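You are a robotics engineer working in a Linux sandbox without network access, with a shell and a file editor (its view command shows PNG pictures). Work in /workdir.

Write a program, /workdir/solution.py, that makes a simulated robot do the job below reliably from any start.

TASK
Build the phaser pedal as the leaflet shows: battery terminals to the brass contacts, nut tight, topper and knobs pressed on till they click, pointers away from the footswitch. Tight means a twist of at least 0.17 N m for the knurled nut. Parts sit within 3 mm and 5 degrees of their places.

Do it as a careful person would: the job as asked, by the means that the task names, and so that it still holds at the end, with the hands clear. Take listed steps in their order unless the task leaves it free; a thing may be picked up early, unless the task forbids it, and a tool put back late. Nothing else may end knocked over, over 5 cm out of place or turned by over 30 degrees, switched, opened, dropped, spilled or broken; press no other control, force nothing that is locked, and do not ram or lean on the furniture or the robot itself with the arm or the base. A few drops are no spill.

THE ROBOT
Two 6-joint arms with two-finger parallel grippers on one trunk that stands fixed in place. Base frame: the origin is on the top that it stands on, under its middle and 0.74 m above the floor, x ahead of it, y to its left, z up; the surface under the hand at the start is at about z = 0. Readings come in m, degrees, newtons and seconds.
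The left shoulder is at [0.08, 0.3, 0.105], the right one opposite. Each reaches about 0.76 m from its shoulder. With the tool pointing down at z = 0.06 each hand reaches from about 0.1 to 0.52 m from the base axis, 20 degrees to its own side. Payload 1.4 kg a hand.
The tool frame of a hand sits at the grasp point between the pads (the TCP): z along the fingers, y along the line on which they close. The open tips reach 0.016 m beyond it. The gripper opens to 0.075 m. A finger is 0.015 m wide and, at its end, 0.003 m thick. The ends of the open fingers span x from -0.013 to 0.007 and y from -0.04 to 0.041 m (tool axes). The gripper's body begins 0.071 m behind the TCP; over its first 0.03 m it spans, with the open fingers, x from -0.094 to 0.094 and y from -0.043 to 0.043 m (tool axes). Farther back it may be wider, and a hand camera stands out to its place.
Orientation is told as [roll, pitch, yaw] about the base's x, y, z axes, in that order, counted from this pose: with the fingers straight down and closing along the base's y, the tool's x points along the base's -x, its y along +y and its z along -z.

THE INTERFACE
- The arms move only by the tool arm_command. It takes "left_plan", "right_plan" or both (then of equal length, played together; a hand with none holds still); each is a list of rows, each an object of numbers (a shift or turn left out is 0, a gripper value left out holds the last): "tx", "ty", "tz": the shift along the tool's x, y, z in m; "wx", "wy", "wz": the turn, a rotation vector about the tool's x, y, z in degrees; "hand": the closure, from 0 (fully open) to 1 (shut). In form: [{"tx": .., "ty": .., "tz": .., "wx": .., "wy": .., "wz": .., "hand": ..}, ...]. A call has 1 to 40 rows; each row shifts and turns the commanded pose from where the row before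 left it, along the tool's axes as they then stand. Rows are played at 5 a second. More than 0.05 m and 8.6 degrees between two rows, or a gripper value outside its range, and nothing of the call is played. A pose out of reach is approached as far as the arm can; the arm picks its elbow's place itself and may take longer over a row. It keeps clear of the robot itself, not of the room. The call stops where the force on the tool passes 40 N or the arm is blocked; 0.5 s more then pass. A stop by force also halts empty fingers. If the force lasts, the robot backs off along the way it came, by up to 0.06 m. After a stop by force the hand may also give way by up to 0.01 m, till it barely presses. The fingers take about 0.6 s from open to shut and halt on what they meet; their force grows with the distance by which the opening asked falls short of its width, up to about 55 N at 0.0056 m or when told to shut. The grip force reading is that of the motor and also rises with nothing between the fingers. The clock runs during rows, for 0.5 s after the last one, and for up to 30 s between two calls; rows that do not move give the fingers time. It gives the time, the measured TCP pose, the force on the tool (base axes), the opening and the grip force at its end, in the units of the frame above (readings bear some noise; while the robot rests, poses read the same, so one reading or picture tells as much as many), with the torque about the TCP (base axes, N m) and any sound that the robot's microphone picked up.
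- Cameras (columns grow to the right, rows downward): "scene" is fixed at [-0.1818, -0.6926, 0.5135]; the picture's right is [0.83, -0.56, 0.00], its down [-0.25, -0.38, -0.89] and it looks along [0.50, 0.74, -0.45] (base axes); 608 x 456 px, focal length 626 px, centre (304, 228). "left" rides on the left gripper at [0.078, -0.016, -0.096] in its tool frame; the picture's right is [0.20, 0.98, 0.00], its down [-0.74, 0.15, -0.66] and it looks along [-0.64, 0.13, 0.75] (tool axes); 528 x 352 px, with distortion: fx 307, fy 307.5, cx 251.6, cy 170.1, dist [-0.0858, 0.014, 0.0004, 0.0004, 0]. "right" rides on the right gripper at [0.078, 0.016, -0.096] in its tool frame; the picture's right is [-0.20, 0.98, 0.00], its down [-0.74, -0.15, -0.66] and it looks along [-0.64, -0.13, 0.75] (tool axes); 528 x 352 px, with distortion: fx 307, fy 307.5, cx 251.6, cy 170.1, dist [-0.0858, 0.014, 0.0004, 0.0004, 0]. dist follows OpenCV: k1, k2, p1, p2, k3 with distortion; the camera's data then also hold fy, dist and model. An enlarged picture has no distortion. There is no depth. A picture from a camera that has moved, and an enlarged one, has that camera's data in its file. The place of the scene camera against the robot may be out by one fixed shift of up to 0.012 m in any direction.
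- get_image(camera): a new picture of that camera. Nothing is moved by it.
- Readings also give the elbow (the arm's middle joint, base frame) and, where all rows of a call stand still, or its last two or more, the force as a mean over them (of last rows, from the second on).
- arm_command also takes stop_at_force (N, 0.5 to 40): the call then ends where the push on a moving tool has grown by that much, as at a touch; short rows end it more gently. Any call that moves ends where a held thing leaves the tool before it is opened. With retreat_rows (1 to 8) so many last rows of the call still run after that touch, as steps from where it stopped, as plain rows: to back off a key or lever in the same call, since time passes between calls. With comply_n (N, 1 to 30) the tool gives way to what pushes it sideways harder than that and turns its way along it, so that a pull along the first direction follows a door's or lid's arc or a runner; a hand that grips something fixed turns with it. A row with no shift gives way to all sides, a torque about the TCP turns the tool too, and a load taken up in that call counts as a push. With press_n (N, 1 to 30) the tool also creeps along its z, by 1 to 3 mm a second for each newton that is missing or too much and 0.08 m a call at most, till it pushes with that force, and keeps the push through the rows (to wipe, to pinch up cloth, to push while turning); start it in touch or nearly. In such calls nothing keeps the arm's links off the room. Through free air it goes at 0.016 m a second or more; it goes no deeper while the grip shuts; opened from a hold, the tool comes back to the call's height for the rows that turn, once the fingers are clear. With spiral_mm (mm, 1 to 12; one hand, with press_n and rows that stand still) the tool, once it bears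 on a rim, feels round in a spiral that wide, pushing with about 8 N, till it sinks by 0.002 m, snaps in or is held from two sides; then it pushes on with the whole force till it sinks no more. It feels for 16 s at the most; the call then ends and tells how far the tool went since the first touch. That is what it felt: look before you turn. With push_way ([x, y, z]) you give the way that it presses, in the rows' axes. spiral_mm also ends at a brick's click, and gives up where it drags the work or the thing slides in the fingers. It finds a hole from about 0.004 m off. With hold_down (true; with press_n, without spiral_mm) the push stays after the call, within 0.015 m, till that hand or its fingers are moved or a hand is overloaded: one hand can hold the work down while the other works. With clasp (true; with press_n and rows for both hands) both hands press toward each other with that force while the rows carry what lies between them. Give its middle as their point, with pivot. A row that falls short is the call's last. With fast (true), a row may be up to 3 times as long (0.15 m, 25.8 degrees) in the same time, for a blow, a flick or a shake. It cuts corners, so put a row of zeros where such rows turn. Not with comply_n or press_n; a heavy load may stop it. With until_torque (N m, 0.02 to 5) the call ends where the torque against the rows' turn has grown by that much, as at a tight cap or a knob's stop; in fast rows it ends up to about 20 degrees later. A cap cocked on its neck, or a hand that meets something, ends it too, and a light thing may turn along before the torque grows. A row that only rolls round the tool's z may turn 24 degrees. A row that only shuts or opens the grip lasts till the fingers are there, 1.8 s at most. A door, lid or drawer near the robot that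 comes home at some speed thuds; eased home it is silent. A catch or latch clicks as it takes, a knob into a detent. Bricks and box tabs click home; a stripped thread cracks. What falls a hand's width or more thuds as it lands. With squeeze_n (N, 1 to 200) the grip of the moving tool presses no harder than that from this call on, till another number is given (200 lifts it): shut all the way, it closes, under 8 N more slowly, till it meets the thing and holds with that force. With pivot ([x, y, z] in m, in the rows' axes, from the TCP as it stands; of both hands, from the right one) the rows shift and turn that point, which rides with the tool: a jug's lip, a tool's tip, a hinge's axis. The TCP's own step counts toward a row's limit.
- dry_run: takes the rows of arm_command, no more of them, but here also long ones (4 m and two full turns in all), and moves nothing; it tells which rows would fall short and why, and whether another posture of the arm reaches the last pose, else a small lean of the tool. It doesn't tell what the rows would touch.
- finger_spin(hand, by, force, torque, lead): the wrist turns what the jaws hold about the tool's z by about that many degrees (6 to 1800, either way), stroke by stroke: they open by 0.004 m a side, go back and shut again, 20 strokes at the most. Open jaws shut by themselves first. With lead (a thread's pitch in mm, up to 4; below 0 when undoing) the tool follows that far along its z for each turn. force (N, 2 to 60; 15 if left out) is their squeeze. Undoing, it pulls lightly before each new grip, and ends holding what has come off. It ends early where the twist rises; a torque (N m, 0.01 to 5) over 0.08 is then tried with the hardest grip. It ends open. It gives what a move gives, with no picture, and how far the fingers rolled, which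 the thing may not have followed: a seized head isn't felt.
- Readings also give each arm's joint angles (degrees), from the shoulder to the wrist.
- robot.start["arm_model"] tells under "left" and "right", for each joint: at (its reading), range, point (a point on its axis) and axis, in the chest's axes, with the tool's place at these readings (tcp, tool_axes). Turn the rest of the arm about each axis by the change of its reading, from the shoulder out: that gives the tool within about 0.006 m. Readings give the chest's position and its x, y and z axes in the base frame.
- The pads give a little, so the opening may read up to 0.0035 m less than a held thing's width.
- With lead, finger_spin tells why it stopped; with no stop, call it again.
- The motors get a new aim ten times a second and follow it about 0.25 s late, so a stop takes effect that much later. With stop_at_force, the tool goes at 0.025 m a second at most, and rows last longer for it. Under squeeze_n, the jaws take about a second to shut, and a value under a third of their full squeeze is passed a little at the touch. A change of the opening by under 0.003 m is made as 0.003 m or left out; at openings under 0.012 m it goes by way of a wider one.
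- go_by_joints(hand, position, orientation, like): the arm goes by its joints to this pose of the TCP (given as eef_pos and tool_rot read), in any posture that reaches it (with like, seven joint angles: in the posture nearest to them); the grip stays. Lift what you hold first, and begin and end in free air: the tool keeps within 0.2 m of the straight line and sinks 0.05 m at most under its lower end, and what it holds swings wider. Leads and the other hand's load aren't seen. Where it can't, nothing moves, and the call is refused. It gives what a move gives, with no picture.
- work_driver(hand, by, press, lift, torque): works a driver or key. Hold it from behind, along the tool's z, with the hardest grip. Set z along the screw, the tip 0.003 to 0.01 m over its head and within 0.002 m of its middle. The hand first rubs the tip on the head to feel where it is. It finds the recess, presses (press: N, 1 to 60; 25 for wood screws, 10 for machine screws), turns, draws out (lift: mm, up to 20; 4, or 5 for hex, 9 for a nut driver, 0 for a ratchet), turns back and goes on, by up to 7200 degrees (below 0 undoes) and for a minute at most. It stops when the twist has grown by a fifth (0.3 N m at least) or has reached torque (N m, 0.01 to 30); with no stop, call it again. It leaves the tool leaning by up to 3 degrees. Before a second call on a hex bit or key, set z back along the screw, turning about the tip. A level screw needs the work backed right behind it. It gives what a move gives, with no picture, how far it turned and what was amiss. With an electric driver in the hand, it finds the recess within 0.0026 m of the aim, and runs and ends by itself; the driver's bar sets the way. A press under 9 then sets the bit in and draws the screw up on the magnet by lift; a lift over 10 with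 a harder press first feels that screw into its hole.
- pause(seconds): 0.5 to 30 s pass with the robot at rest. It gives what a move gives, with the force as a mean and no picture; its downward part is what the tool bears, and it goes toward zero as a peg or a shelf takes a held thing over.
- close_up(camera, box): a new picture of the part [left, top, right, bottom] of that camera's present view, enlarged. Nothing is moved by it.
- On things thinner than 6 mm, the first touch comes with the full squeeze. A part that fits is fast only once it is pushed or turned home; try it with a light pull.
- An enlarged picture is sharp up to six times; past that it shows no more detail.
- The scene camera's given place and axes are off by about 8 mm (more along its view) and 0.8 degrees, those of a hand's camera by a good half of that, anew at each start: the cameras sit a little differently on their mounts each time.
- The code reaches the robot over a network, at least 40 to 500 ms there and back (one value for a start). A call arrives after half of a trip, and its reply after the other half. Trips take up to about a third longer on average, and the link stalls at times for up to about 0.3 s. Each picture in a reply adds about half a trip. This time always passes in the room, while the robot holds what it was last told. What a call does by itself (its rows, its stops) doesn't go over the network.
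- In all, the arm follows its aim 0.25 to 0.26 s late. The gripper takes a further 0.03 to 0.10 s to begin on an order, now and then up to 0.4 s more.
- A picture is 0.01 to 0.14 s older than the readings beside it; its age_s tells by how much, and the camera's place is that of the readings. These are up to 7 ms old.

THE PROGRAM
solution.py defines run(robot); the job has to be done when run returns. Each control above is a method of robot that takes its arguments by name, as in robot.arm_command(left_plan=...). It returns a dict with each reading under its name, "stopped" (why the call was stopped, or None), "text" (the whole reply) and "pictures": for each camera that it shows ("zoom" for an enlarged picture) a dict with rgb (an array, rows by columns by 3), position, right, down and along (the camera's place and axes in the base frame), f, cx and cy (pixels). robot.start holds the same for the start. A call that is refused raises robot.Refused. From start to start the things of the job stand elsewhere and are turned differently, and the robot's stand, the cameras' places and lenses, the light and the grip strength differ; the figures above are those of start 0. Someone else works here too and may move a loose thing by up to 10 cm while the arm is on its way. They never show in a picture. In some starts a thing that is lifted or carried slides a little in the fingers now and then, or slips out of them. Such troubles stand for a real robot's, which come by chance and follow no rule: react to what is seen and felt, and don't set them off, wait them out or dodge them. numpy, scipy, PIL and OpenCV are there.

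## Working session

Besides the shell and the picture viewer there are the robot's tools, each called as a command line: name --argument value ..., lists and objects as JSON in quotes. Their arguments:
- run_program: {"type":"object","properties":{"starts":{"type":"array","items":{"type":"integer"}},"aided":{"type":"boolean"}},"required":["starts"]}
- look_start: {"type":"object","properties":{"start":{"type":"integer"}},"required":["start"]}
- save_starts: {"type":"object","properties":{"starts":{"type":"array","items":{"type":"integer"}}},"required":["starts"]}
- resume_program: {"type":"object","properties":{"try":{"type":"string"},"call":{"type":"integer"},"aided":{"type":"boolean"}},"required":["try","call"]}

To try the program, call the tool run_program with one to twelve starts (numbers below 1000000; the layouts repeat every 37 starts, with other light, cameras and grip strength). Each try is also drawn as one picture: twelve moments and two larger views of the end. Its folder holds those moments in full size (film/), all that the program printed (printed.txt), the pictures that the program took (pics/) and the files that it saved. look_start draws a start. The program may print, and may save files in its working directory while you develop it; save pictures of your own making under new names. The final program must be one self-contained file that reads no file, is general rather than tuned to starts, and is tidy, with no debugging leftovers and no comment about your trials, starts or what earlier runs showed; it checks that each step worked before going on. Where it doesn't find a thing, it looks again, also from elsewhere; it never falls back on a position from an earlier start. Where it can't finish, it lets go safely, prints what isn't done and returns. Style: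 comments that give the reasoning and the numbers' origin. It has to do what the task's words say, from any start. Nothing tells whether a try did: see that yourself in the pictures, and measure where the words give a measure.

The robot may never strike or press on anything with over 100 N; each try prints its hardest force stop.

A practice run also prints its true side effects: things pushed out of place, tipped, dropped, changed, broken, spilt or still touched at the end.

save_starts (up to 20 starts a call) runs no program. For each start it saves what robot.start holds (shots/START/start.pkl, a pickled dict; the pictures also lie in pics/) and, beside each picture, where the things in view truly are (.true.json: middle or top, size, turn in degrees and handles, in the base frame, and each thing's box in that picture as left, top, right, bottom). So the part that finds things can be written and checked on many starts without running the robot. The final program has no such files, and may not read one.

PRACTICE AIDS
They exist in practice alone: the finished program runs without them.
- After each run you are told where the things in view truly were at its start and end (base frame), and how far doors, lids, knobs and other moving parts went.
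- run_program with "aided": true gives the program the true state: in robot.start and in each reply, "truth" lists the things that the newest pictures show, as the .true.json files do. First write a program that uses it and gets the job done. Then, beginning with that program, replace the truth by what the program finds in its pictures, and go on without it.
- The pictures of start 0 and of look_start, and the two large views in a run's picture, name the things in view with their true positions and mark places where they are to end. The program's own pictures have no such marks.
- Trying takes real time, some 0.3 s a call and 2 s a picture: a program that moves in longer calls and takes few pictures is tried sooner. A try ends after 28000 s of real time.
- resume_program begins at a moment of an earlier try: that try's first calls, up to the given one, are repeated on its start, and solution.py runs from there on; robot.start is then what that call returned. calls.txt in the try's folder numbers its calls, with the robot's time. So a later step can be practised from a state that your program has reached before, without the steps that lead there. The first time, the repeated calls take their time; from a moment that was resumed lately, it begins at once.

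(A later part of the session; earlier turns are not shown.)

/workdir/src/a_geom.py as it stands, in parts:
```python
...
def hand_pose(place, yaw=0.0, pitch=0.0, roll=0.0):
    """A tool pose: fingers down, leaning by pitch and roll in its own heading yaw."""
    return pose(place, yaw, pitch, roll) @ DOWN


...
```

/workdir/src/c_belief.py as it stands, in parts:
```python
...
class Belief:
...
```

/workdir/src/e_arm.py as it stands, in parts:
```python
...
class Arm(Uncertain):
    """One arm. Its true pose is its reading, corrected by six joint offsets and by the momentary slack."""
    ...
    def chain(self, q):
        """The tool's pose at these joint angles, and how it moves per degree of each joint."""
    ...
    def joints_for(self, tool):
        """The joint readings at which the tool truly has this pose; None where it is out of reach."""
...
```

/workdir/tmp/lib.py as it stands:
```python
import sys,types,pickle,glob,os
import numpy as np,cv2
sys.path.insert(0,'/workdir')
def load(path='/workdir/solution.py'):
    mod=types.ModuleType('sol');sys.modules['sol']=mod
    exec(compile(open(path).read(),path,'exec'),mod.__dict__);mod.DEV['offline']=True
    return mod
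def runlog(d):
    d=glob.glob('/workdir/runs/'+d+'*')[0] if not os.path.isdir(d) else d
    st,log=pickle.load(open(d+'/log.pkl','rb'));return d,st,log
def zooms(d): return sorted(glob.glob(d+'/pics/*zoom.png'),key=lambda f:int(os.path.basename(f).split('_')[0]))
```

run_program --starts '[1,8]'

```text
start 1: the program ran to its end; ended at 186 s after 116 calls; force stops 0; side effects: none; picture: runs/026_start1/film.png
truly, at the start (base frame, m): pedal base middle [0.302, -0.036, 0.034], turned -93.0 degrees; pedal jack middle [0.233, 0.246, 0.016], turned -68.0 degrees; pedal jack middle [0.284, 0.267, 0.016], turned -68.0 degrees; block battery middle [0.358, 0.253, 0.015], turned -68.0 degrees; phaser circuit board middle [0.278, 0.188, 0.032], turned -68.0 degrees; pedal shell middle [0.291, -0.143, 0.027], turned -90.0 degrees; knurled nut middle [0.231, -0.2, 0.011], turned 0.0 degrees; footswitch topper middle [0.261, -0.244, 0.013], turned 0.0 degrees; pointer knob middle [0.321, -0.245, 0.015], turned -90.0 degrees; teal band t-shirt middle [0.513, -0.271, 0.032], its own corners (two of the hem, then the upper outer ends) [[0.434, -0.275, 0.001], [0.506, -0.267, 0.001], [0.562, -0.369, 0.001], [0.458, -0.194, 0.001]], the middle of its top edge [0.597, -0.293, 0.005], 21% lying open; pedal electronics board middle [0.304, 0.231, 0.008], turned -68.0 degrees; pedal leaflet middle [0.595, 0.293, 0.133], turned -91.0 degrees; pedal hardware board middle [0.291, -0.183, 0.005], turned -90.0 degrees; lantern pane middle [0.363, 0.447, -0.217], turned -90.0 degrees; lantern pane middle [0.311, 0.447, -0.217], turned -90.0 degrees; lantern glass board middle [0.285, 0.355, -0.24], turned -90.0 degrees
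truly, at the end (base frame, m): pedal base middle [0.302, -0.036, 0.034], turned -93.0 degrees; pedal jack middle [0.233, 0.246, 0.016], turned -68.0 degrees; pedal jack middle [0.284, 0.267, 0.016], turned -68.0 degrees; block battery middle [0.358, 0.253, 0.015], turned -68.0 degrees; phaser circuit board middle [0.278, 0.188, 0.032], turned -68.0 degrees; pedal shell middle [0.291, -0.143, 0.027], turned -90.0 degrees; knurled nut middle [0.231, -0.2, 0.011], turned 0.0 degrees; footswitch topper middle [0.261, -0.244, 0.013], turned 0.0 degrees; pointer knob middle [0.291, -0.201, 0.015], turned -90.0 degrees; pointer knob middle [0.321, -0.245, 0.015], turned -90.0 degrees; pointer knob middle [0.351, -0.201, 0.015], turned -90.0 degrees; pedal hardware board middle [0.291, -0.183, 0.005], turned -90.0 degrees; pedal electronics board middle [0.304, 0.231, 0.008], turned -68.0 degrees; teal band t-shirt middle [0.513, -0.271, 0.032], its own corners (two of the hem, then the upper outer ends) [[0.434, -0.275, 0.001], [0.506, -0.267, 0.001], [0.562, -0.369, 0.001], [0.458, -0.194, 0.001]], the middle of its top edge [0.597, -0.293, 0.005], 21% lying open; pedal leaflet middle [0.595, 0.293, 0.133], turned -91.0 degrees; lantern glass board middle [0.285, 0.355, -0.24], turned -90.0 degrees
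real 267.2347106933594 cpu 1.24914472

start 8: the program ran to its end; ended at 214 s after 116 calls; force stops 0; side effects: none; picture: runs/026_start8/film.png
truly, at the start (base frame, m): pedal base middle [0.301, -0.043, 0.034], turned -93.0 degrees; pedal jack middle [0.248, 0.27, 0.016], turned -88.0 degrees; pedal jack middle [0.303, 0.272, 0.016], turned -88.0 degrees; block battery middle [0.367, 0.233, 0.015], turned -88.0 degrees; phaser circuit board middle [0.27, 0.2, 0.032], turned -88.0 degrees; pedal shell middle [0.288, -0.15, 0.027], turned -89.0 degrees; knurled nut middle [0.229, -0.209, 0.011], turned 1.0 degrees; footswitch topper middle [0.259, -0.252, 0.013], turned 1.0 degrees; pointer knob middle [0.289, -0.208, 0.015], turned -89.0 degrees; pointer knob middle [0.319, -0.251, 0.015], turned -89.0 degrees; pointer knob middle [0.349, -0.207, 0.015], turned -89.0 degrees; teal band t-shirt middle [0.513, -0.271, 0.032], its own corners (two of the hem, then the upper outer ends) [[0.434, -0.275, 0.001], [0.506, -0.267, 0.001], [0.562, -0.369, 0.001], [0.458, -0.194, 0.001]], the middle of its top edge [0.597, -0.293, 0.005], 21% lying open; pedal electronics board middle [0.309, 0.231, 0.008], turned -88.0 degrees; pedal hardware board middle [0.289, -0.19, 0.005], turned -89.0 degrees; pedal leaflet middle [0.596, 0.305, 0.133], turned -89.0 degrees
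truly, at the end (base frame, m): pedal base middle [0.301, -0.043, 0.034], turned -93.0 degrees; block battery middle [0.367, 0.233, 0.015], turned -88.0 degrees; phaser circuit board middle [0.27, 0.2, 0.032], turned -88.0 degrees; pedal shell middle [0.288, -0.15, 0.027], turned -89.0 degrees; knurled nut middle [0.229, -0.209, 0.011], turned 1.0 degrees; footswitch topper middle [0.259, -0.252, 0.013], turned 1.0 degrees; pointer knob middle [0.289, -0.208, 0.015], turned -89.0 degrees; pointer knob middle [0.319, -0.251, 0.015], turned -89.0 degrees; pointer knob middle [0.349, -0.207, 0.015], turned -89.0 degrees; pedal hardware board middle [0.289, -0.19, 0.005], turned -89.0 degrees; pedal electronics board middle [0.309, 0.231, 0.008], turned -88.0 degrees; teal band t-shirt middle [0.513, -0.271, 0.032], its own corners (two of the hem, then the upper outer ends) [[0.434, -0.275, 0.001], [0.506, -0.267, 0.001], [0.562, -0.369, 0.001], [0.458, -0.194, 0.001]], the middle of its top edge [0.597, -0.293, 0.005], 21% lying open; pedal leaflet middle [0.596, 0.305, 0.133], turned -89.0 degrees
real 291.31054306030273 cpu 1.138391924
```

```bash
cd /workdir; python3 - <<'E'
import pickle,numpy as np,cv2
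np.set_printoptions(precision=2,suppress=True,linewidth=200)
img=np.full((4*230,6*230,3),255,'u1');row=0
for run in ('026_start1','026_start8'):
    D=pickle.load(open(f'runs/{run}/id.pkl','rb'))
    for side in('left','right'):
        for j in range(6):
            P=np.array([(d[2][j],(d[3][j]+d[4][j]-np.mean([x[4][j]-x[3][j] for x in D if x[0]==side]))/2) for d in D if d[0]==side and d[1]=='stair'])
            o=np.array([j*230+115,row*230+115]);pts=(o+P*[70,-70]).astype(int)
            cv2.line(img,tuple(map(int,o+[-100,100])),tuple(map(int,o+[100,-100])),(200,200,200));cv2.polylines(img,[pts],False,(0,0,0),1,cv2.LINE_AA)
            for p in pts: cv2.circle(img,tuple(map(int,p)),2,(0,0,200),-1)
        row+=1
        for tag in('slow','dither'):
            E=np.array([d[2]-d[3] for d in D if d[0]==side and d[1]==tag]);print(run,side,tag,'mean',E.mean(0),'sd',E.std(0))
cv2.imwrite('tmp/a.png',img)
E
```

```text
026_start1 left slow mean [ 0.   -0.04 -0.33  0.16 -0.05 -0.06] sd [0.12 0.3  0.16 0.22 0.15 0.1 ]
026_start1 left dither mean [-0.01  0.08 -0.35  0.2  -0.01 -0.06] sd [0.1  0.07 0.08 0.09 0.12 0.12]
026_start1 right slow mean [-0.17 -0.06 -0.02 -0.17  0.01 -0.03] sd [0.07 0.36 0.15 0.12 0.18 0.09]
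026_start1 right dither mean [-0.15 -0.03  0.12 -0.29  0.05  0.04] sd [0.06 0.08 0.21 0.16 0.1  0.13]
026_start8 left slow mean [ 0.05  0.03 -0.42  0.23 -0.04  0.11] sd [0.2  0.26 0.21 0.35 0.27 0.19]
026_start8 left dither mean [ 0.03  0.14 -0.49  0.26 -0.06  0.02] sd [0.04 0.07 0.2  0.13 0.11 0.08]
026_start8 right slow mean [-0.06 -0.09  0.02 -0.18 -0.01  0.07] sd [0.13 0.28 0.17 0.17 0.26 0.19]
026_start8 right dither mean [-0.03 -0.06  0.14 -0.26 -0.04  0.11] sd [0.05 0.1  0.19 0.13 0.06 0.06]
```

View /workdir/tmp/a.png

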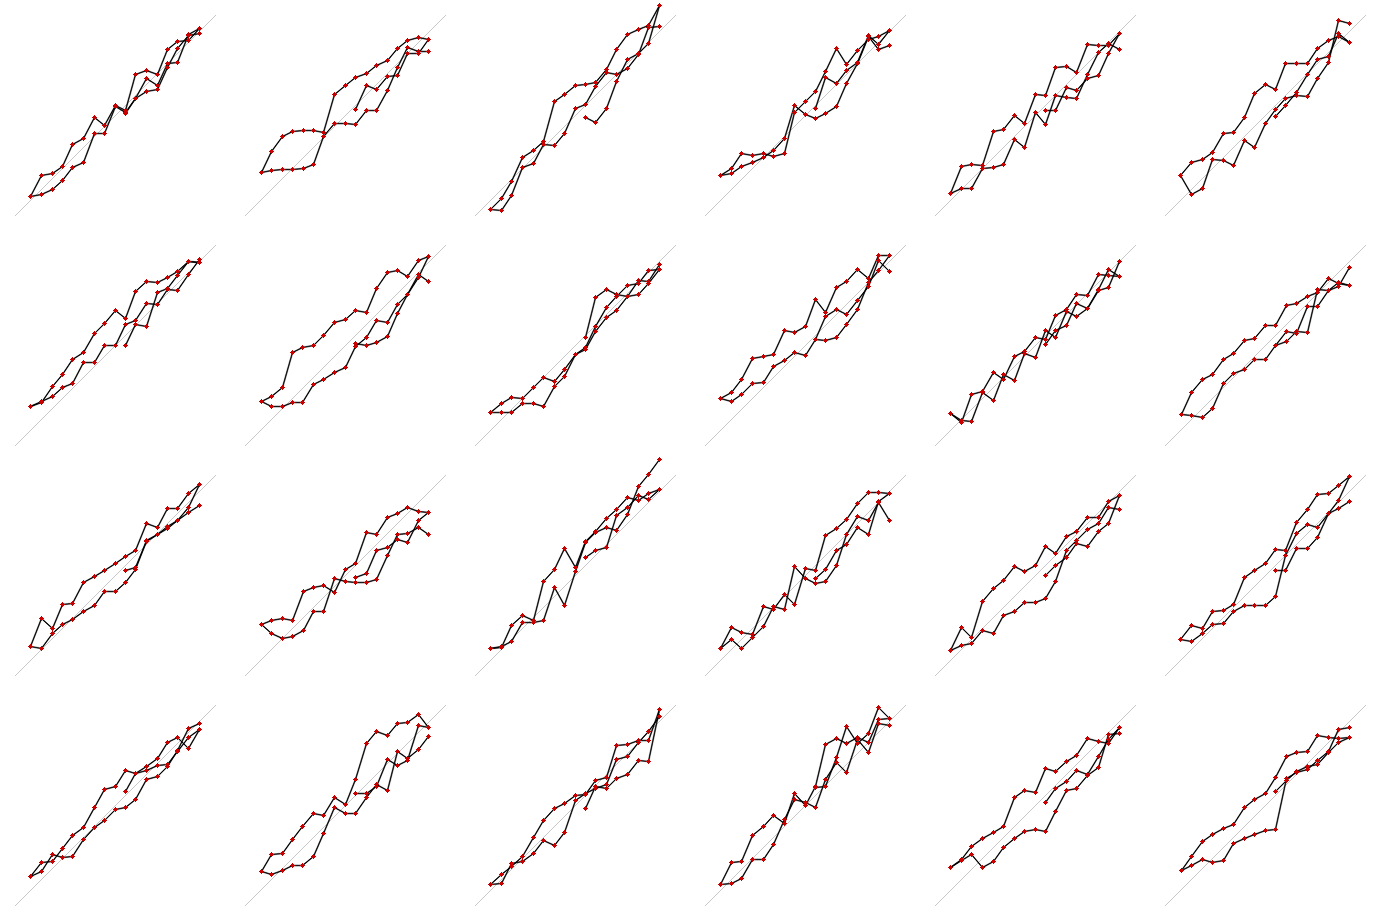

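```bash
cd /workdir/tmp; cat > idn.py <<'E'
from lib import *
S=load()
for run in ('026_start1','026_start8'):
    d,st,log=runlog(run);D=pickle.load(open(d+'/id.pkl','rb'))
    class Rb: start=st
    for side in('left','right'):
        a=S.Arm(Rb,S.Belief(),side);q=a.joints_for(S.hand_pose((280,a.sign*60,135),20));J=a.chain(q)[1]
        for tag in('slow','dither'):
            E=np.array([J@(x[3]-x[2]) for x in D if x[0]==side and x[1]==tag]);print(run,side,tag,'mean',E.mean(0),'sd',E.std(0))
        if run.endswith('1'): print(np.array([J@(x[3]-x[2]) for x in D if x[0]==side and x[1]=='stair'])[:,:3].T.round(1))
E
python3 idn.py
```

```text
026_start1 left slow mean [-0.33  0.48 -1.61  0.18  0.12  0.06] sd [0.61 0.92 1.28 0.18 0.28 0.15]
026_start1 left dither mean [-0.4   0.32 -1.03  0.05  0.04  0.06] sd [0.49 0.44 0.41 0.09 0.13 0.06]
[[ 1.3  0.3  0.6  0.6 -0.7 -0.7 -0.6 -1.3 -1.1 -1.8 -1.7 -1.1 -2.2 -1.8 -0.5 -1.5 -1.6 -1.3  0.3 -0.6 -0.7 -0.6 -0.3 -0.1  0.6  0.6  0.5  0.6  0.4  0.3 -0.7 -0.8  0.6  0.6  0.5  0.5  0.1 -0.7 -0.6  0.1]
 [-0.3 -0.5 -1.   0.  -0.2  0.6 -0.9  0.9  0.5  0.8  1.2  1.   1.6  0.6  1.4  1.4  1.3  0.1 -0.3  0.1  0.4  0.6  0.1  0.3  0.   0.2  0.6  0.1  0.8 -0.6  0.3 -0.  -0.5  0.  -0.2 -0.1 -0.2  0.4 -0.4 -1. ]
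 [ 1.1  1.1  1.9  1.1  1.   0.6  0.9 -0.7 -1.4 -2.3 -2.7 -2.2 -2.2 -2.4 -3.4 -3.9 -4.1 -2.5 -2.  -2.6 -3.3 -3.  -2.4 -1.2  0.   0.4  0.   1.4  1.3  0.6  0.8  0.1  1.7  0.6  1.4  1.7  0.9 -0.  -0.1  1.3]]
026_start1 right slow mean [-1.26  0.14 -0.3  -0.17  0.19  0.14] sd [0.5  0.79 1.58 0.31 0.3  0.13]
026_start1 right dither mean [-1.24  0.12  0.51 -0.1   0.18  0.19] sd [0.38 0.39 0.94 0.09 0.11 0.09]
[[ 0.7 -0.7  0.5 -0.   0.1 -0.1 -0.4 -0.3 -1.3 -0.4 -2.  -2.  -3.2 -2.1 -2.1 -2.3 -2.2 -2.3 -2.2 -2.5 -2.7 -2.7 -2.6 -2.7 -2.  -1.4 -0.8 -0.2  0.   0.1 -0.1  0.4  0.3 -0.5 -0.6  0.5 -0.3  0.2 -0.3  0.3]
 [ 0.  -0.3 -0.7  1.   1.4  1.1  0.7  0.1 -0.1  0.2 -0.3 -0.   0.5  1.2  0.3  1.5  1.6  1.1  1.   0.3 -0.2 -0.4 -0.2 -0.6  0.2  0.5 -0.   0.9  1.3  1.   1.1  0.8  1.   0.2  0.5  0.7  1.1 -0.2  0.   0.7]
 [ 0.8 -0.   0.8  1.8  1.7  1.6  1.1  0.2 -0.7 -0.4 -1.7 -2.4 -2.1 -0.7 -0.8 -1.2 -1.7 -1.2 -2.  -2.7 -2.9 -1.8 -2.1 -2.7 -1.2  0.2  0.9  2.1  2.2  2.3  2.4  2.2  1.7  1.7  0.7  1.5  1.   1.   0.9  1.5]]
026_start8 left slow mean [-0.29  0.81 -1.62  0.13  0.09 -0.07] sd [1.34 1.22 1.05 0.28 0.31 0.16]
026_start8 left dither mean [-0.46  0.85 -1.36  0.11  0.03  0.01] sd [0.29 0.38 0.62 0.06 0.13 0.07]
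026_start8 right slow mean [-0.69 -0.29 -0.27 -0.18  0.18  0.13] sd [0.47 1.01 1.64 0.25 0.28 0.14]
026_start8 right dither mean [-0.39 -0.41  0.35 -0.16  0.1   0.14] sd [0.4  0.32 0.66 0.05 0.06 0.06]
```

```bash
cd /workdir; cat tmp/mock2.py; python3 - <<'E'
import cv2,numpy as np
ims=[cv2.imread(f'shots/{k}/pics/000_scene.png') for k in (0,3,8,12)]
cv2.imwrite('tmp/a.png',np.vstack([np.hstack(ims[:2]),np.hstack(ims[2:])]))
E
```

```text
"""kinematic mock without pictures: things are put at their true places; checks reach, rows and time"""
import pickle,numpy as np,os,sys,json,glob
os.chdir('/tmp')
M={'__name__':'sol'};import types;mod=types.ModuleType('sol');sys.modules['sol']=mod;M=mod.__dict__
exec(compile(open('/workdir/solution.py').read(),'solution.py','exec'),M);Rotation=M['Rotation'];M['DEV']['offline']=True
M['Arm'].PLAY=np.zeros(6);NM=M['NM'];pose=M['pose']
LAY={}
for l in open('/workdir/tmp/layouts.txt'):
    if l[0].isdigit(): k=int(l.split()[0]);LAY[k]=[]
    else:
        n=l.split('[')[0].strip()
        if n in NM: LAY[k].append((NM[n],eval(l[l.index('['):l.index(']')+1]),float(l.split()[-1])))
class Mock:
    Refused=KeyError
    def __init__(s,k):
        s.start=pickle.load(open(f'/workdir/shots/{k}/start.pkl','rb'));s.T={};s.st=dict(s.start,text='')
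        for h in('left','right'):
            r=s.start[h+'_tool_rot'];s.T[h]=M['hand_pose'](1000*np.array(s.start[h+'_eef_pos']),r[2],r[1],r[0])
        s.t=0;s.w=0;s.pics=0
    def arm_command(s,**k):
        for h in s.T:
            assert len(k.get(h+'_plan',[]))<=40
            for r in k.get(h+'_plan',[]):
                t=np.array([r[a] for a in('tx','ty','tz')]);w=np.array([r[a] for a in('wx','wy','wz')])
                F=3 if k.get('fast') else 1;assert np.linalg.norm(t)<.05*F and np.linalg.norm(w)<8.6*F,(t,w)
                D=np.eye(4);D[:3,3]=t*1000;D[:3,:3]=Rotation.from_rotvec(w,degrees=True).as_matrix();s.T[h]=s.T[h]@D;s.t+=.2
                if 'hand' in r: s.st[h+'_gripper_width']=max(0.075*(1-r['hand']),s.w/1000 if r['hand']==1 else 0)
            s.st[h+'_eef_pos']=s.T[h][:3,3]/1000;s.st[h+'_tool_rot']=Rotation.from_matrix((s.T[h]@M['DOWN'])[:3,:3]).as_euler('xyz',degrees=True)
            if h+'_plan' in k:
                a=s.job.arms[h=='right'];q=np.zeros(7);q[a.JOINTS]=a.solve(s.T[h],a.q)[0];s.st[h+'_joint angles']=q
        s.t+=.8;s.st['time_s']=s.t
        return dict(s.st)
for k in map(int,sys.argv[2:]) if sys.argv[2:] else range(20):
    m=Mock(k);M['DEV']['level']=int(sys.argv[1]);job=m.job=M['Job'](M['Recorder'](m))
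    L=LAY[k];out=[]
    for t in job.eyes.things:
        n=t.name.split()[-1];c=[x for x in L if x[0]==n]
        if not c: continue
        L.remove(c[0]);t.put(None,pose((c[0][1][0]*1000,c[0][1][1]*1000,t.kind.tray),c[0][2]+(0 if n in('nut','topper') else 90)),np.ones(6));t.found=True
    def look(arm,*th,**kw): m.t+=.45;m.pics+=1;return [True]*len(th)
    job.eyes.look=look;job.look_round=lambda *a:[True]
    try: job.survey()
    except M['Trouble'] as e: print(k,'survey',e);continue
    for p in job.parts:
        if not p.found or not p.on.found: continue
        m.w=p.kind.width
        try:
            g=next(job.grips(p,p.pose(),p.goal()),None)
            out.append(p.name[:5]+(' none' if g is None else ' %d/%d'%tuple(np.round(Rotation.from_matrix((g@M['DOWN'])[:3,:3]).as_euler('xyz',degrees=True)[[2,1]]))))
            if g is not None: job.fit(p)
        except M['Trouble'] as e: out.append(str(e))
    print(k,round(m.t),m.pics,' | '.join(out))
```

View /workdir/tmp/a.png

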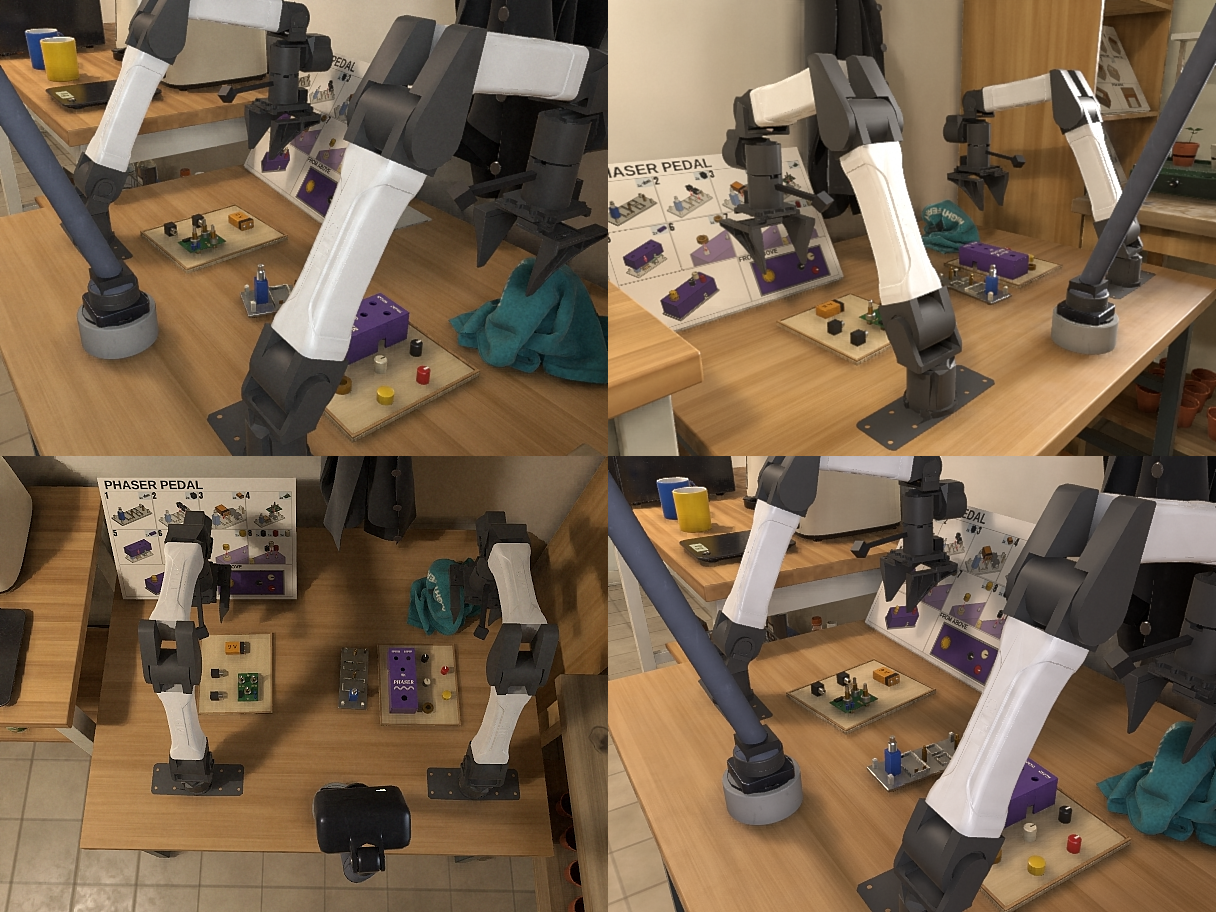

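```bash
cd /workdir; ls; ls src tmp; wc -l src/*; cat build.py; cat src/a_geom.py src/b_edges.py
```

```text
ba0.py
build.py
fitgeo.py
lib0.py
models_p.py
mont.py
pics
runs
shots
solution.py
src
start0
tmp
src:
a_geom.py
b_edges.py
c_belief.py
d_parts.py
e_arm.py
f_eyes.py
g_job.py
z_dev.py

tmp:
007_start3.pkl
007_start8.pkl
a.png
an.py
b.png
basefit.pkl
basefit2.pkl
cal.py
cal2.py
cams0.pkl
cum.py
exp.py
fb.py
fg.py
idn.py
lagfit.py
layouts.txt
lib.py
m2.py
mock.py
mock2.py
moves.py
ov.py
pl.py
reach.py
sc0.png
sc12.png
sc18.png
sc6.png
survey.pkl
t1.py
t2.py
t3.py
t4.py
  174 src/a_geom.py
  125 src/b_edges.py
  110 src/c_belief.py
  176 src/d_parts.py
  243 src/e_arm.py
  296 src/f_eyes.py
  251 src/g_job.py
  102 src/z_dev.py
 1477 total
import re,sys,glob
"""build.py EXP  -> dev build;  build.py final -> the finished program"""
final=sys.argv[1]=='final'
files=sorted(glob.glob('/workdir/src/[a-y]_*.py'))+([] if final else ['/workdir/src/z_dev.py',sys.argv[1]])
out=''
for f in files:
    s=open(f).read()
    s=re.sub(r'^from [a-z]_\w+ import \*\n','',s,flags=re.M)
    if final: s=re.sub(r'^.*#DEV\n','',s,flags=re.M)
    out+=s.strip('\n')+'\n\n\n'
open(sys.argv[2] if len(sys.argv)>2 else '/workdir/solution.py','w').write(out.rstrip('\n')+'\n')
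from dataclasses import dataclass
from functools import lru_cache
from itertools import product

import cv2
import numpy as np
from scipy.spatial import ConvexHull
from scipy.spatial.transform import Rotation


# ---------------------------------------------------------------------------------------------
# Poses. Everything inside the program is in millimetres and degrees; a pose is a 4 x 4 matrix.
# ---------------------------------------------------------------------------------------------

def pose(place=(0, 0, 0), yaw=0.0, pitch=0.0, roll=0.0):
    out = np.eye(4)
    out[:3, :3] = Rotation.from_euler("xyz", [roll, pitch, yaw], degrees=True).as_matrix()
    out[:3, 3] = place
    return out


def inv(a):
    out = np.eye(4)
    out[:3, :3] = a[:3, :3].T
    out[:3, 3] = -a[:3, :3].T @ a[:3, 3]
    return out


def apply(a, points):
    return np.asarray(points, float) @ a[:3, :3].T + a[:3, 3]


def nudge(a, step):
    """The pose shifted by step[:3] and turned about its own origin by step[3:] (outer axes)."""
    out = a.copy()
    out[:3, 3] += step[:3]
    out[:3, :3] = cv2.Rodrigues(np.radians(np.asarray(step[3:], float)))[0] @ a[:3, :3]
    return out


def gap(a, b):
    """The step that nudges b into a."""
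    turn = Rotation.from_matrix(a[:3, :3] @ b[:3, :3].T).as_rotvec(degrees=True)
    return np.r_[a[:3, 3] - b[:3, 3], turn]


def wrap(angle, period=360.0):
    return (angle + period / 2) % period - period / 2


def yaw_of(a):
    """The heading of a pose, taken from its y axis so that it also serves a hand that points down."""
    return np.degrees(np.arctan2(-a[0, 1], a[1, 1]))


def tilt_of(a):
    return np.degrees(np.arccos(np.clip(a[2, 2], -1, 1)))


def lifted(a, height):
    return nudge(a, [0, 0, height, 0, 0, 0])


def norm(v):
    return float(np.linalg.norm(v))


# The tool's axes with the fingers straight down, closing along y.
DOWN = np.diag([-1.0, 1.0, -1.0, 1.0])


def hand_pose(place, yaw=0.0, pitch=0.0, roll=0.0):
    """A tool pose: fingers down, leaning by pitch and roll in its own heading yaw."""
    return pose(place, yaw, pitch, roll) @ DOWN


# ---------------------------------------------------------------------------------------------
# Shapes: the edges that a thing shows in a picture, and convex solids that hide what is behind.
# ---------------------------------------------------------------------------------------------

def ring(x, y, z, radius, sides=24, phase=0.0):
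    angle = np.radians(phase) + np.arange(sides) * 2 * np.pi / sides
    return np.c_[x + radius * np.cos(angle), y + radius * np.sin(angle), np.full(sides, float(z))]


def rect(x0, x1, y0, y1, z):
    return np.array([[x0, y0, z], [x1, y0, z], [x1, y1, z], [x0, y1, z]], float)


class Shape:
    def __init__(self):
        self.lines = []     # (start, end, weight) of every sharp edge
        self.tubes = []     # (start, end, radius, weight): their outline depends on the view
        self.solids = []    # corner points of convex solids
        self._planes = None

    def loop(self, points, weight=1.0, closed=True):
        points = np.asarray(points, float)
        ends = np.roll(points, -1, 0) if closed else points[1:]
        self.lines += [(a, b, weight) for a, b in zip(points, ends)]

    def solid(self, *points):
        self.solids.append(np.vstack(points))

    def prism(self, low, high, weights=(1, 1, 1)):
        """A convex solid between two outlines; the weights are of its lower, upright and upper edges."""
        self.solid(low, high)
        if weights[0]:
            self.loop(low, weights[0])
        if weights[1]:
            self.lines += [(a, b, weights[1]) for a, b in zip(low, high)]
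        if weights[2]:
            self.loop(high, weights[2])

    def box(self, x0, x1, y0, y1, z0, z1, weights=(1, 1, 1)):
        self.prism(rect(x0, x1, y0, y1, z0), rect(x0, x1, y0, y1, z1), weights)

    def post(self, x, y, z0, z1, radius, weights=(1, 1, 1)):
        """An upright cylinder."""
        self.prism(ring(x, y, z0, radius), ring(x, y, z1, radius), (weights[0], 0, weights[2]))
        self.tubes.append((np.array([x, y, z0], float), np.array([x, y, z1], float), radius, weights[1]))

    def add(self, other, at):
        """Builds another shape in at a pose; returns the whole."""
        self.lines += [(apply(at, a), apply(at, b), w) for a, b, w in other.lines]
        self.tubes += [(apply(at, a), apply(at, b), r, w) for a, b, r, w in other.tubes]
        self.solids += [apply(at, s) for s in other.solids]
        self._planes = None
        return self

    def corners(self):
        """The corners of the box round it."""
        points = np.vstack(self.solids)
        return np.stack(np.meshgrid(*zip(points.min(0), points.max(0))), -1).reshape(-1, 3)

    def segments(self, eye):
        """Starts, ends and weights of all edges as seen from the point eye, hidden ones included."""
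        found = list(self.lines)
        for a, b, radius, weight in self.tubes:
            axis = (b - a) / norm(b - a)
            toward = (eye - a) - axis * ((eye - a) @ axis)
            cos = min(radius / norm(toward), 1.0)
            toward = toward / norm(toward)
            for side in (-1, 1):
                out = radius * (cos * toward + side * np.sqrt(1 - cos * cos) * np.cross(axis, toward))
                found.append((a + out, b + out, weight))
        if not found:
            return np.zeros((0, 3)), np.zeros((0, 3)), np.zeros(0)
        return tuple(np.array(column, float) for column in zip(*found))

    def hides(self, eye, points, grow=-0.12):
        """Which points lie behind or in a solid. Shrunk a little, a solid leaves its own edges in view."""
        if self._planes is None:
            self._planes = []
            for corners in self.solids:
                middle = corners.mean(0)
                planes = np.unique(ConvexHull(corners).equations.round(6), axis=0)
                self._planes.append((planes, middle, np.linalg.norm(corners - middle, axis=1).max()))
        rays = points - eye
        length2 = (rays * rays).sum(1)
        hidden = np.zeros(len(points), bool)
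        for planes, middle, radius in self._planes:
            to_middle = middle - eye
            miss2 = to_middle @ to_middle - (rays @ to_middle) ** 2 / length2
            near = np.nonzero((miss2 < (radius + 2 * abs(grow)) ** 2) & ~hidden)[0]
            if not len(near):
                continue
            rate = rays[near] @ planes[:, :3].T
            rate[np.abs(rate) < 1e-9] = 1e-9
            cross = -(planes[:, :3] @ eye + planes[:, 3] - grow) / rate
            enter = np.where(rate < 0, cross, 0).max(1)
            leave = np.where(rate > 0, cross, 1).min(1)
            hidden[near] = enter < leave
        return hidden
from a_geom import *


# ---------------------------------------------------------------------------------------------
# Pictures, and fitting shapes to their edges.
# ---------------------------------------------------------------------------------------------

MARGIN = 70     # the farthest shift of an outline in a search, in half pixels


class Picture:
    """A picture without distortion, and the frame of the camera that took it."""

    def __init__(self, data, camera):
        self.camera = camera
        self.rgb = np.ascontiguousarray(data["rgb"])
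        self.f, self.centre = float(data["f"]), np.array([data["cx"], data["cy"]]) - 0.5
        self.size = np.array(self.rgb.shape[1::-1])
        # In logarithms an edge is as strong in a shadow as in the light; the offset calms the grain.
        self.log = np.log(cv2.GaussianBlur(self.rgb.astype(np.float32), (0, 0), 0.8) + 24.0)
        # But the lens blurs the light itself: only there does an edge stay in its place.
        self.light = cv2.GaussianBlur((self.rgb.astype(np.float32) / 255) ** 1.8, (0, 0), 0.8)
        self._maps = None
        self.number = data.get("number", 0)     #DEV

    def project(self, camera, points):
        local = apply(inv(camera), points)
        depth = np.maximum(local[..., 2], 1e-3)
        return self.centre + self.f * local[..., :2] / depth[..., None], depth

    def inside(self, pixels, margin=3):
        return np.all((pixels >= margin) & (pixels <= self.size - 1 - margin), axis=-1)

    def edge_maps(self):
        """At half size, for each of eight directions: how surely such an edge is near, less the clutter there."""
        if self._maps is None:
            gx, gy = cv2.Sobel(self.log, -1, 1, 0) / 8, cv2.Sobel(self.log, -1, 0, 1) / 8
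            maps = []
            for angle in np.arange(8) * np.pi / 8:
                cos, sin = np.float32(np.cos(angle)), np.float32(np.sin(angle))
                slope = np.linalg.norm(cos * gx + sin * gy, axis=2) - np.linalg.norm(cos * gy - sin * gx, axis=2)
                slope = np.maximum(slope, 0) ** 2
                near = cv2.GaussianBlur(cv2.dilate(slope / (slope + 0.03 ** 2), np.ones((3, 3))), (0, 0), 1.2)
                maps.append(cv2.resize(near, tuple(self.size // 2), interpolation=cv2.INTER_AREA))
            maps = np.array(maps)
            self._maps = np.pad(maps - 0.7 * maps.mean(0), ((0, 0), (MARGIN, MARGIN), (MARGIN, MARGIN)))
        return self._maps


def sample(image, pixels):
    """The image's values at pixel positions of any leading shape."""
    flat = pixels.reshape(-1, 2).astype(np.float32)
    count, width = len(flat), 1024
    grid = np.zeros((-(-max(count, 1) // width) * width, 2), np.float32)
    grid[:count] = flat
    values = cv2.remap(image, grid.reshape(-1, width, 2), None, cv2.INTER_LINEAR, borderMode=cv2.BORDER_REPLICATE)
    return values.reshape((-1,) + image.shape[2:])[:count].reshape(pixels.shape[:-1] + image.shape[2:])


class Outline:
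    """Points a few pixels apart on the edges of one thing that a picture should show."""

    def __init__(self, picture, camera, shape, at, screens, spacing=4.0):
        eye = apply(inv(at), camera[:3, 3])
        starts, ends, weights = shape.segments(eye)
        a, depth_a = picture.project(camera, apply(at, starts))
        b, depth_b = picture.project(camera, apply(at, ends))
        length = np.linalg.norm(b - a, axis=1) * (np.minimum(depth_a, depth_b) > 20) * (weights > 0)
        count = np.minimum(np.ceil(length / spacing), 300).astype(int)
        index = np.repeat(np.arange(len(count)), count)
        part = (np.arange(count.sum()) - np.repeat(np.cumsum(count) - count, count) + 0.5) / count[index]
        points = starts[index] + part[:, None] * (ends - starts)[index]
        world = apply(at, points)
        pixels, depth = picture.project(camera, world)
        keep = ~shape.hides(eye, points)
        weights = (weights * np.minimum(length / np.maximum(count, 1) / spacing, 1))[index]
        self.spacing = spacing
        self.whole = max(spacing * (weights * depth)[keep].sum() / picture.f, 1.0)      # mm, were nothing in the way
        keep &= picture.inside(pixels)
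        for other, other_at, grow in screens:
            back = inv(other_at)
            keep[keep] = ~other.hides(apply(back, camera[:3, 3]), apply(back, world[keep]), grow)
        self.index, self.part = index[keep], part[keep]     #DEV
        self.points, self.pixels, self.depth, self.weights = points[keep], pixels[keep], depth[keep], weights[keep]
        along = (b - a)[index[keep]] / length[index[keep], None]
        self.normals = np.c_[-along[:, 1], along[:, 0]]

    def length(self, picture):
        """How much of it is in view, in millimetres."""
        return self.spacing * (self.weights * self.depth).sum() / picture.f

    def profiles(self, picture, reach):
        """The edge strength across each point, in pixel steps from -reach to reach."""
        steps = np.arange(-reach - 1, reach + 2)
        across = self.pixels[:, None] + steps[None, :, None] * self.normals[:, None]
        along = np.c_[self.normals[:, 1], -self.normals[:, 0]][:, None] * 1.5
        before, here, after = (sample(picture.log, across + k * along) for k in (-1, 0, 1))
        mean = (before + here + after) / 3
        slope = np.linalg.norm(mean[:, 2:] - mean[:, :-2], axis=2) / 2
        # An edge that runs across the expected one does not count.
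        askew = np.linalg.norm(after - before, axis=2)[:, 1:-1] / 3
        return np.maximum(slope - askew, 0) * picture.inside(across[:, 1:-1], 1)

    def find_edges(self, picture, reach, most=4):
        """Notes, for each point, where the strongest edges across it lie and how much they are trusted."""
        strength = self.profiles(picture, reach + 1)
        left, mid, right = strength[:, :-2], strength[:, 1:-1], strength[:, 2:]
        peaks = np.where((mid >= left) & (mid > right), mid, 0)
        best = np.argsort(-peaks, axis=1)[:, :most]
        peaks = np.take_along_axis(peaks, best, 1)
        # Each edge is placed at the middle of the steepest part of the light's slope there.
        steps = (best - reach)[..., None] + np.arange(-2.5, 2.6, 0.5)
        light = sample(picture.light, self.pixels[:, None, None] + steps[..., None] * self.normals[:, None, None])
        slope = np.linalg.norm(light[:, :, 2:] - light[:, :, :-2], axis=-1)
        steep = np.maximum(slope - 0.7 * slope[..., 1:-1].max(-1, keepdims=True), 0) + 1e-9
        self.found = (self.pixels * self.normals).sum(1)[:, None] + (steep * steps[..., 1:-1]).sum(-1) / steep.sum(-1)
        # Grain makes slopes of about 0.01 a pixel; from 0.04 on an edge is surely one.
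        self.trust = peaks ** 2 / (peaks ** 2 + 0.03 ** 2)

    def match(self, pixels, spread):
        """The distance from each point to its likeliest edge, and the weight of that match."""
        miss = self.found - (pixels * self.normals).sum(1)[:, None]
        belief = self.trust * np.exp(-0.5 * (miss / np.reshape(spread, (-1, 1))) ** 2)
        total = belief.sum(1)
        return (belief * miss).sum(1) / (total + 1e-12), self.weights * total / (total + 0.15)
```

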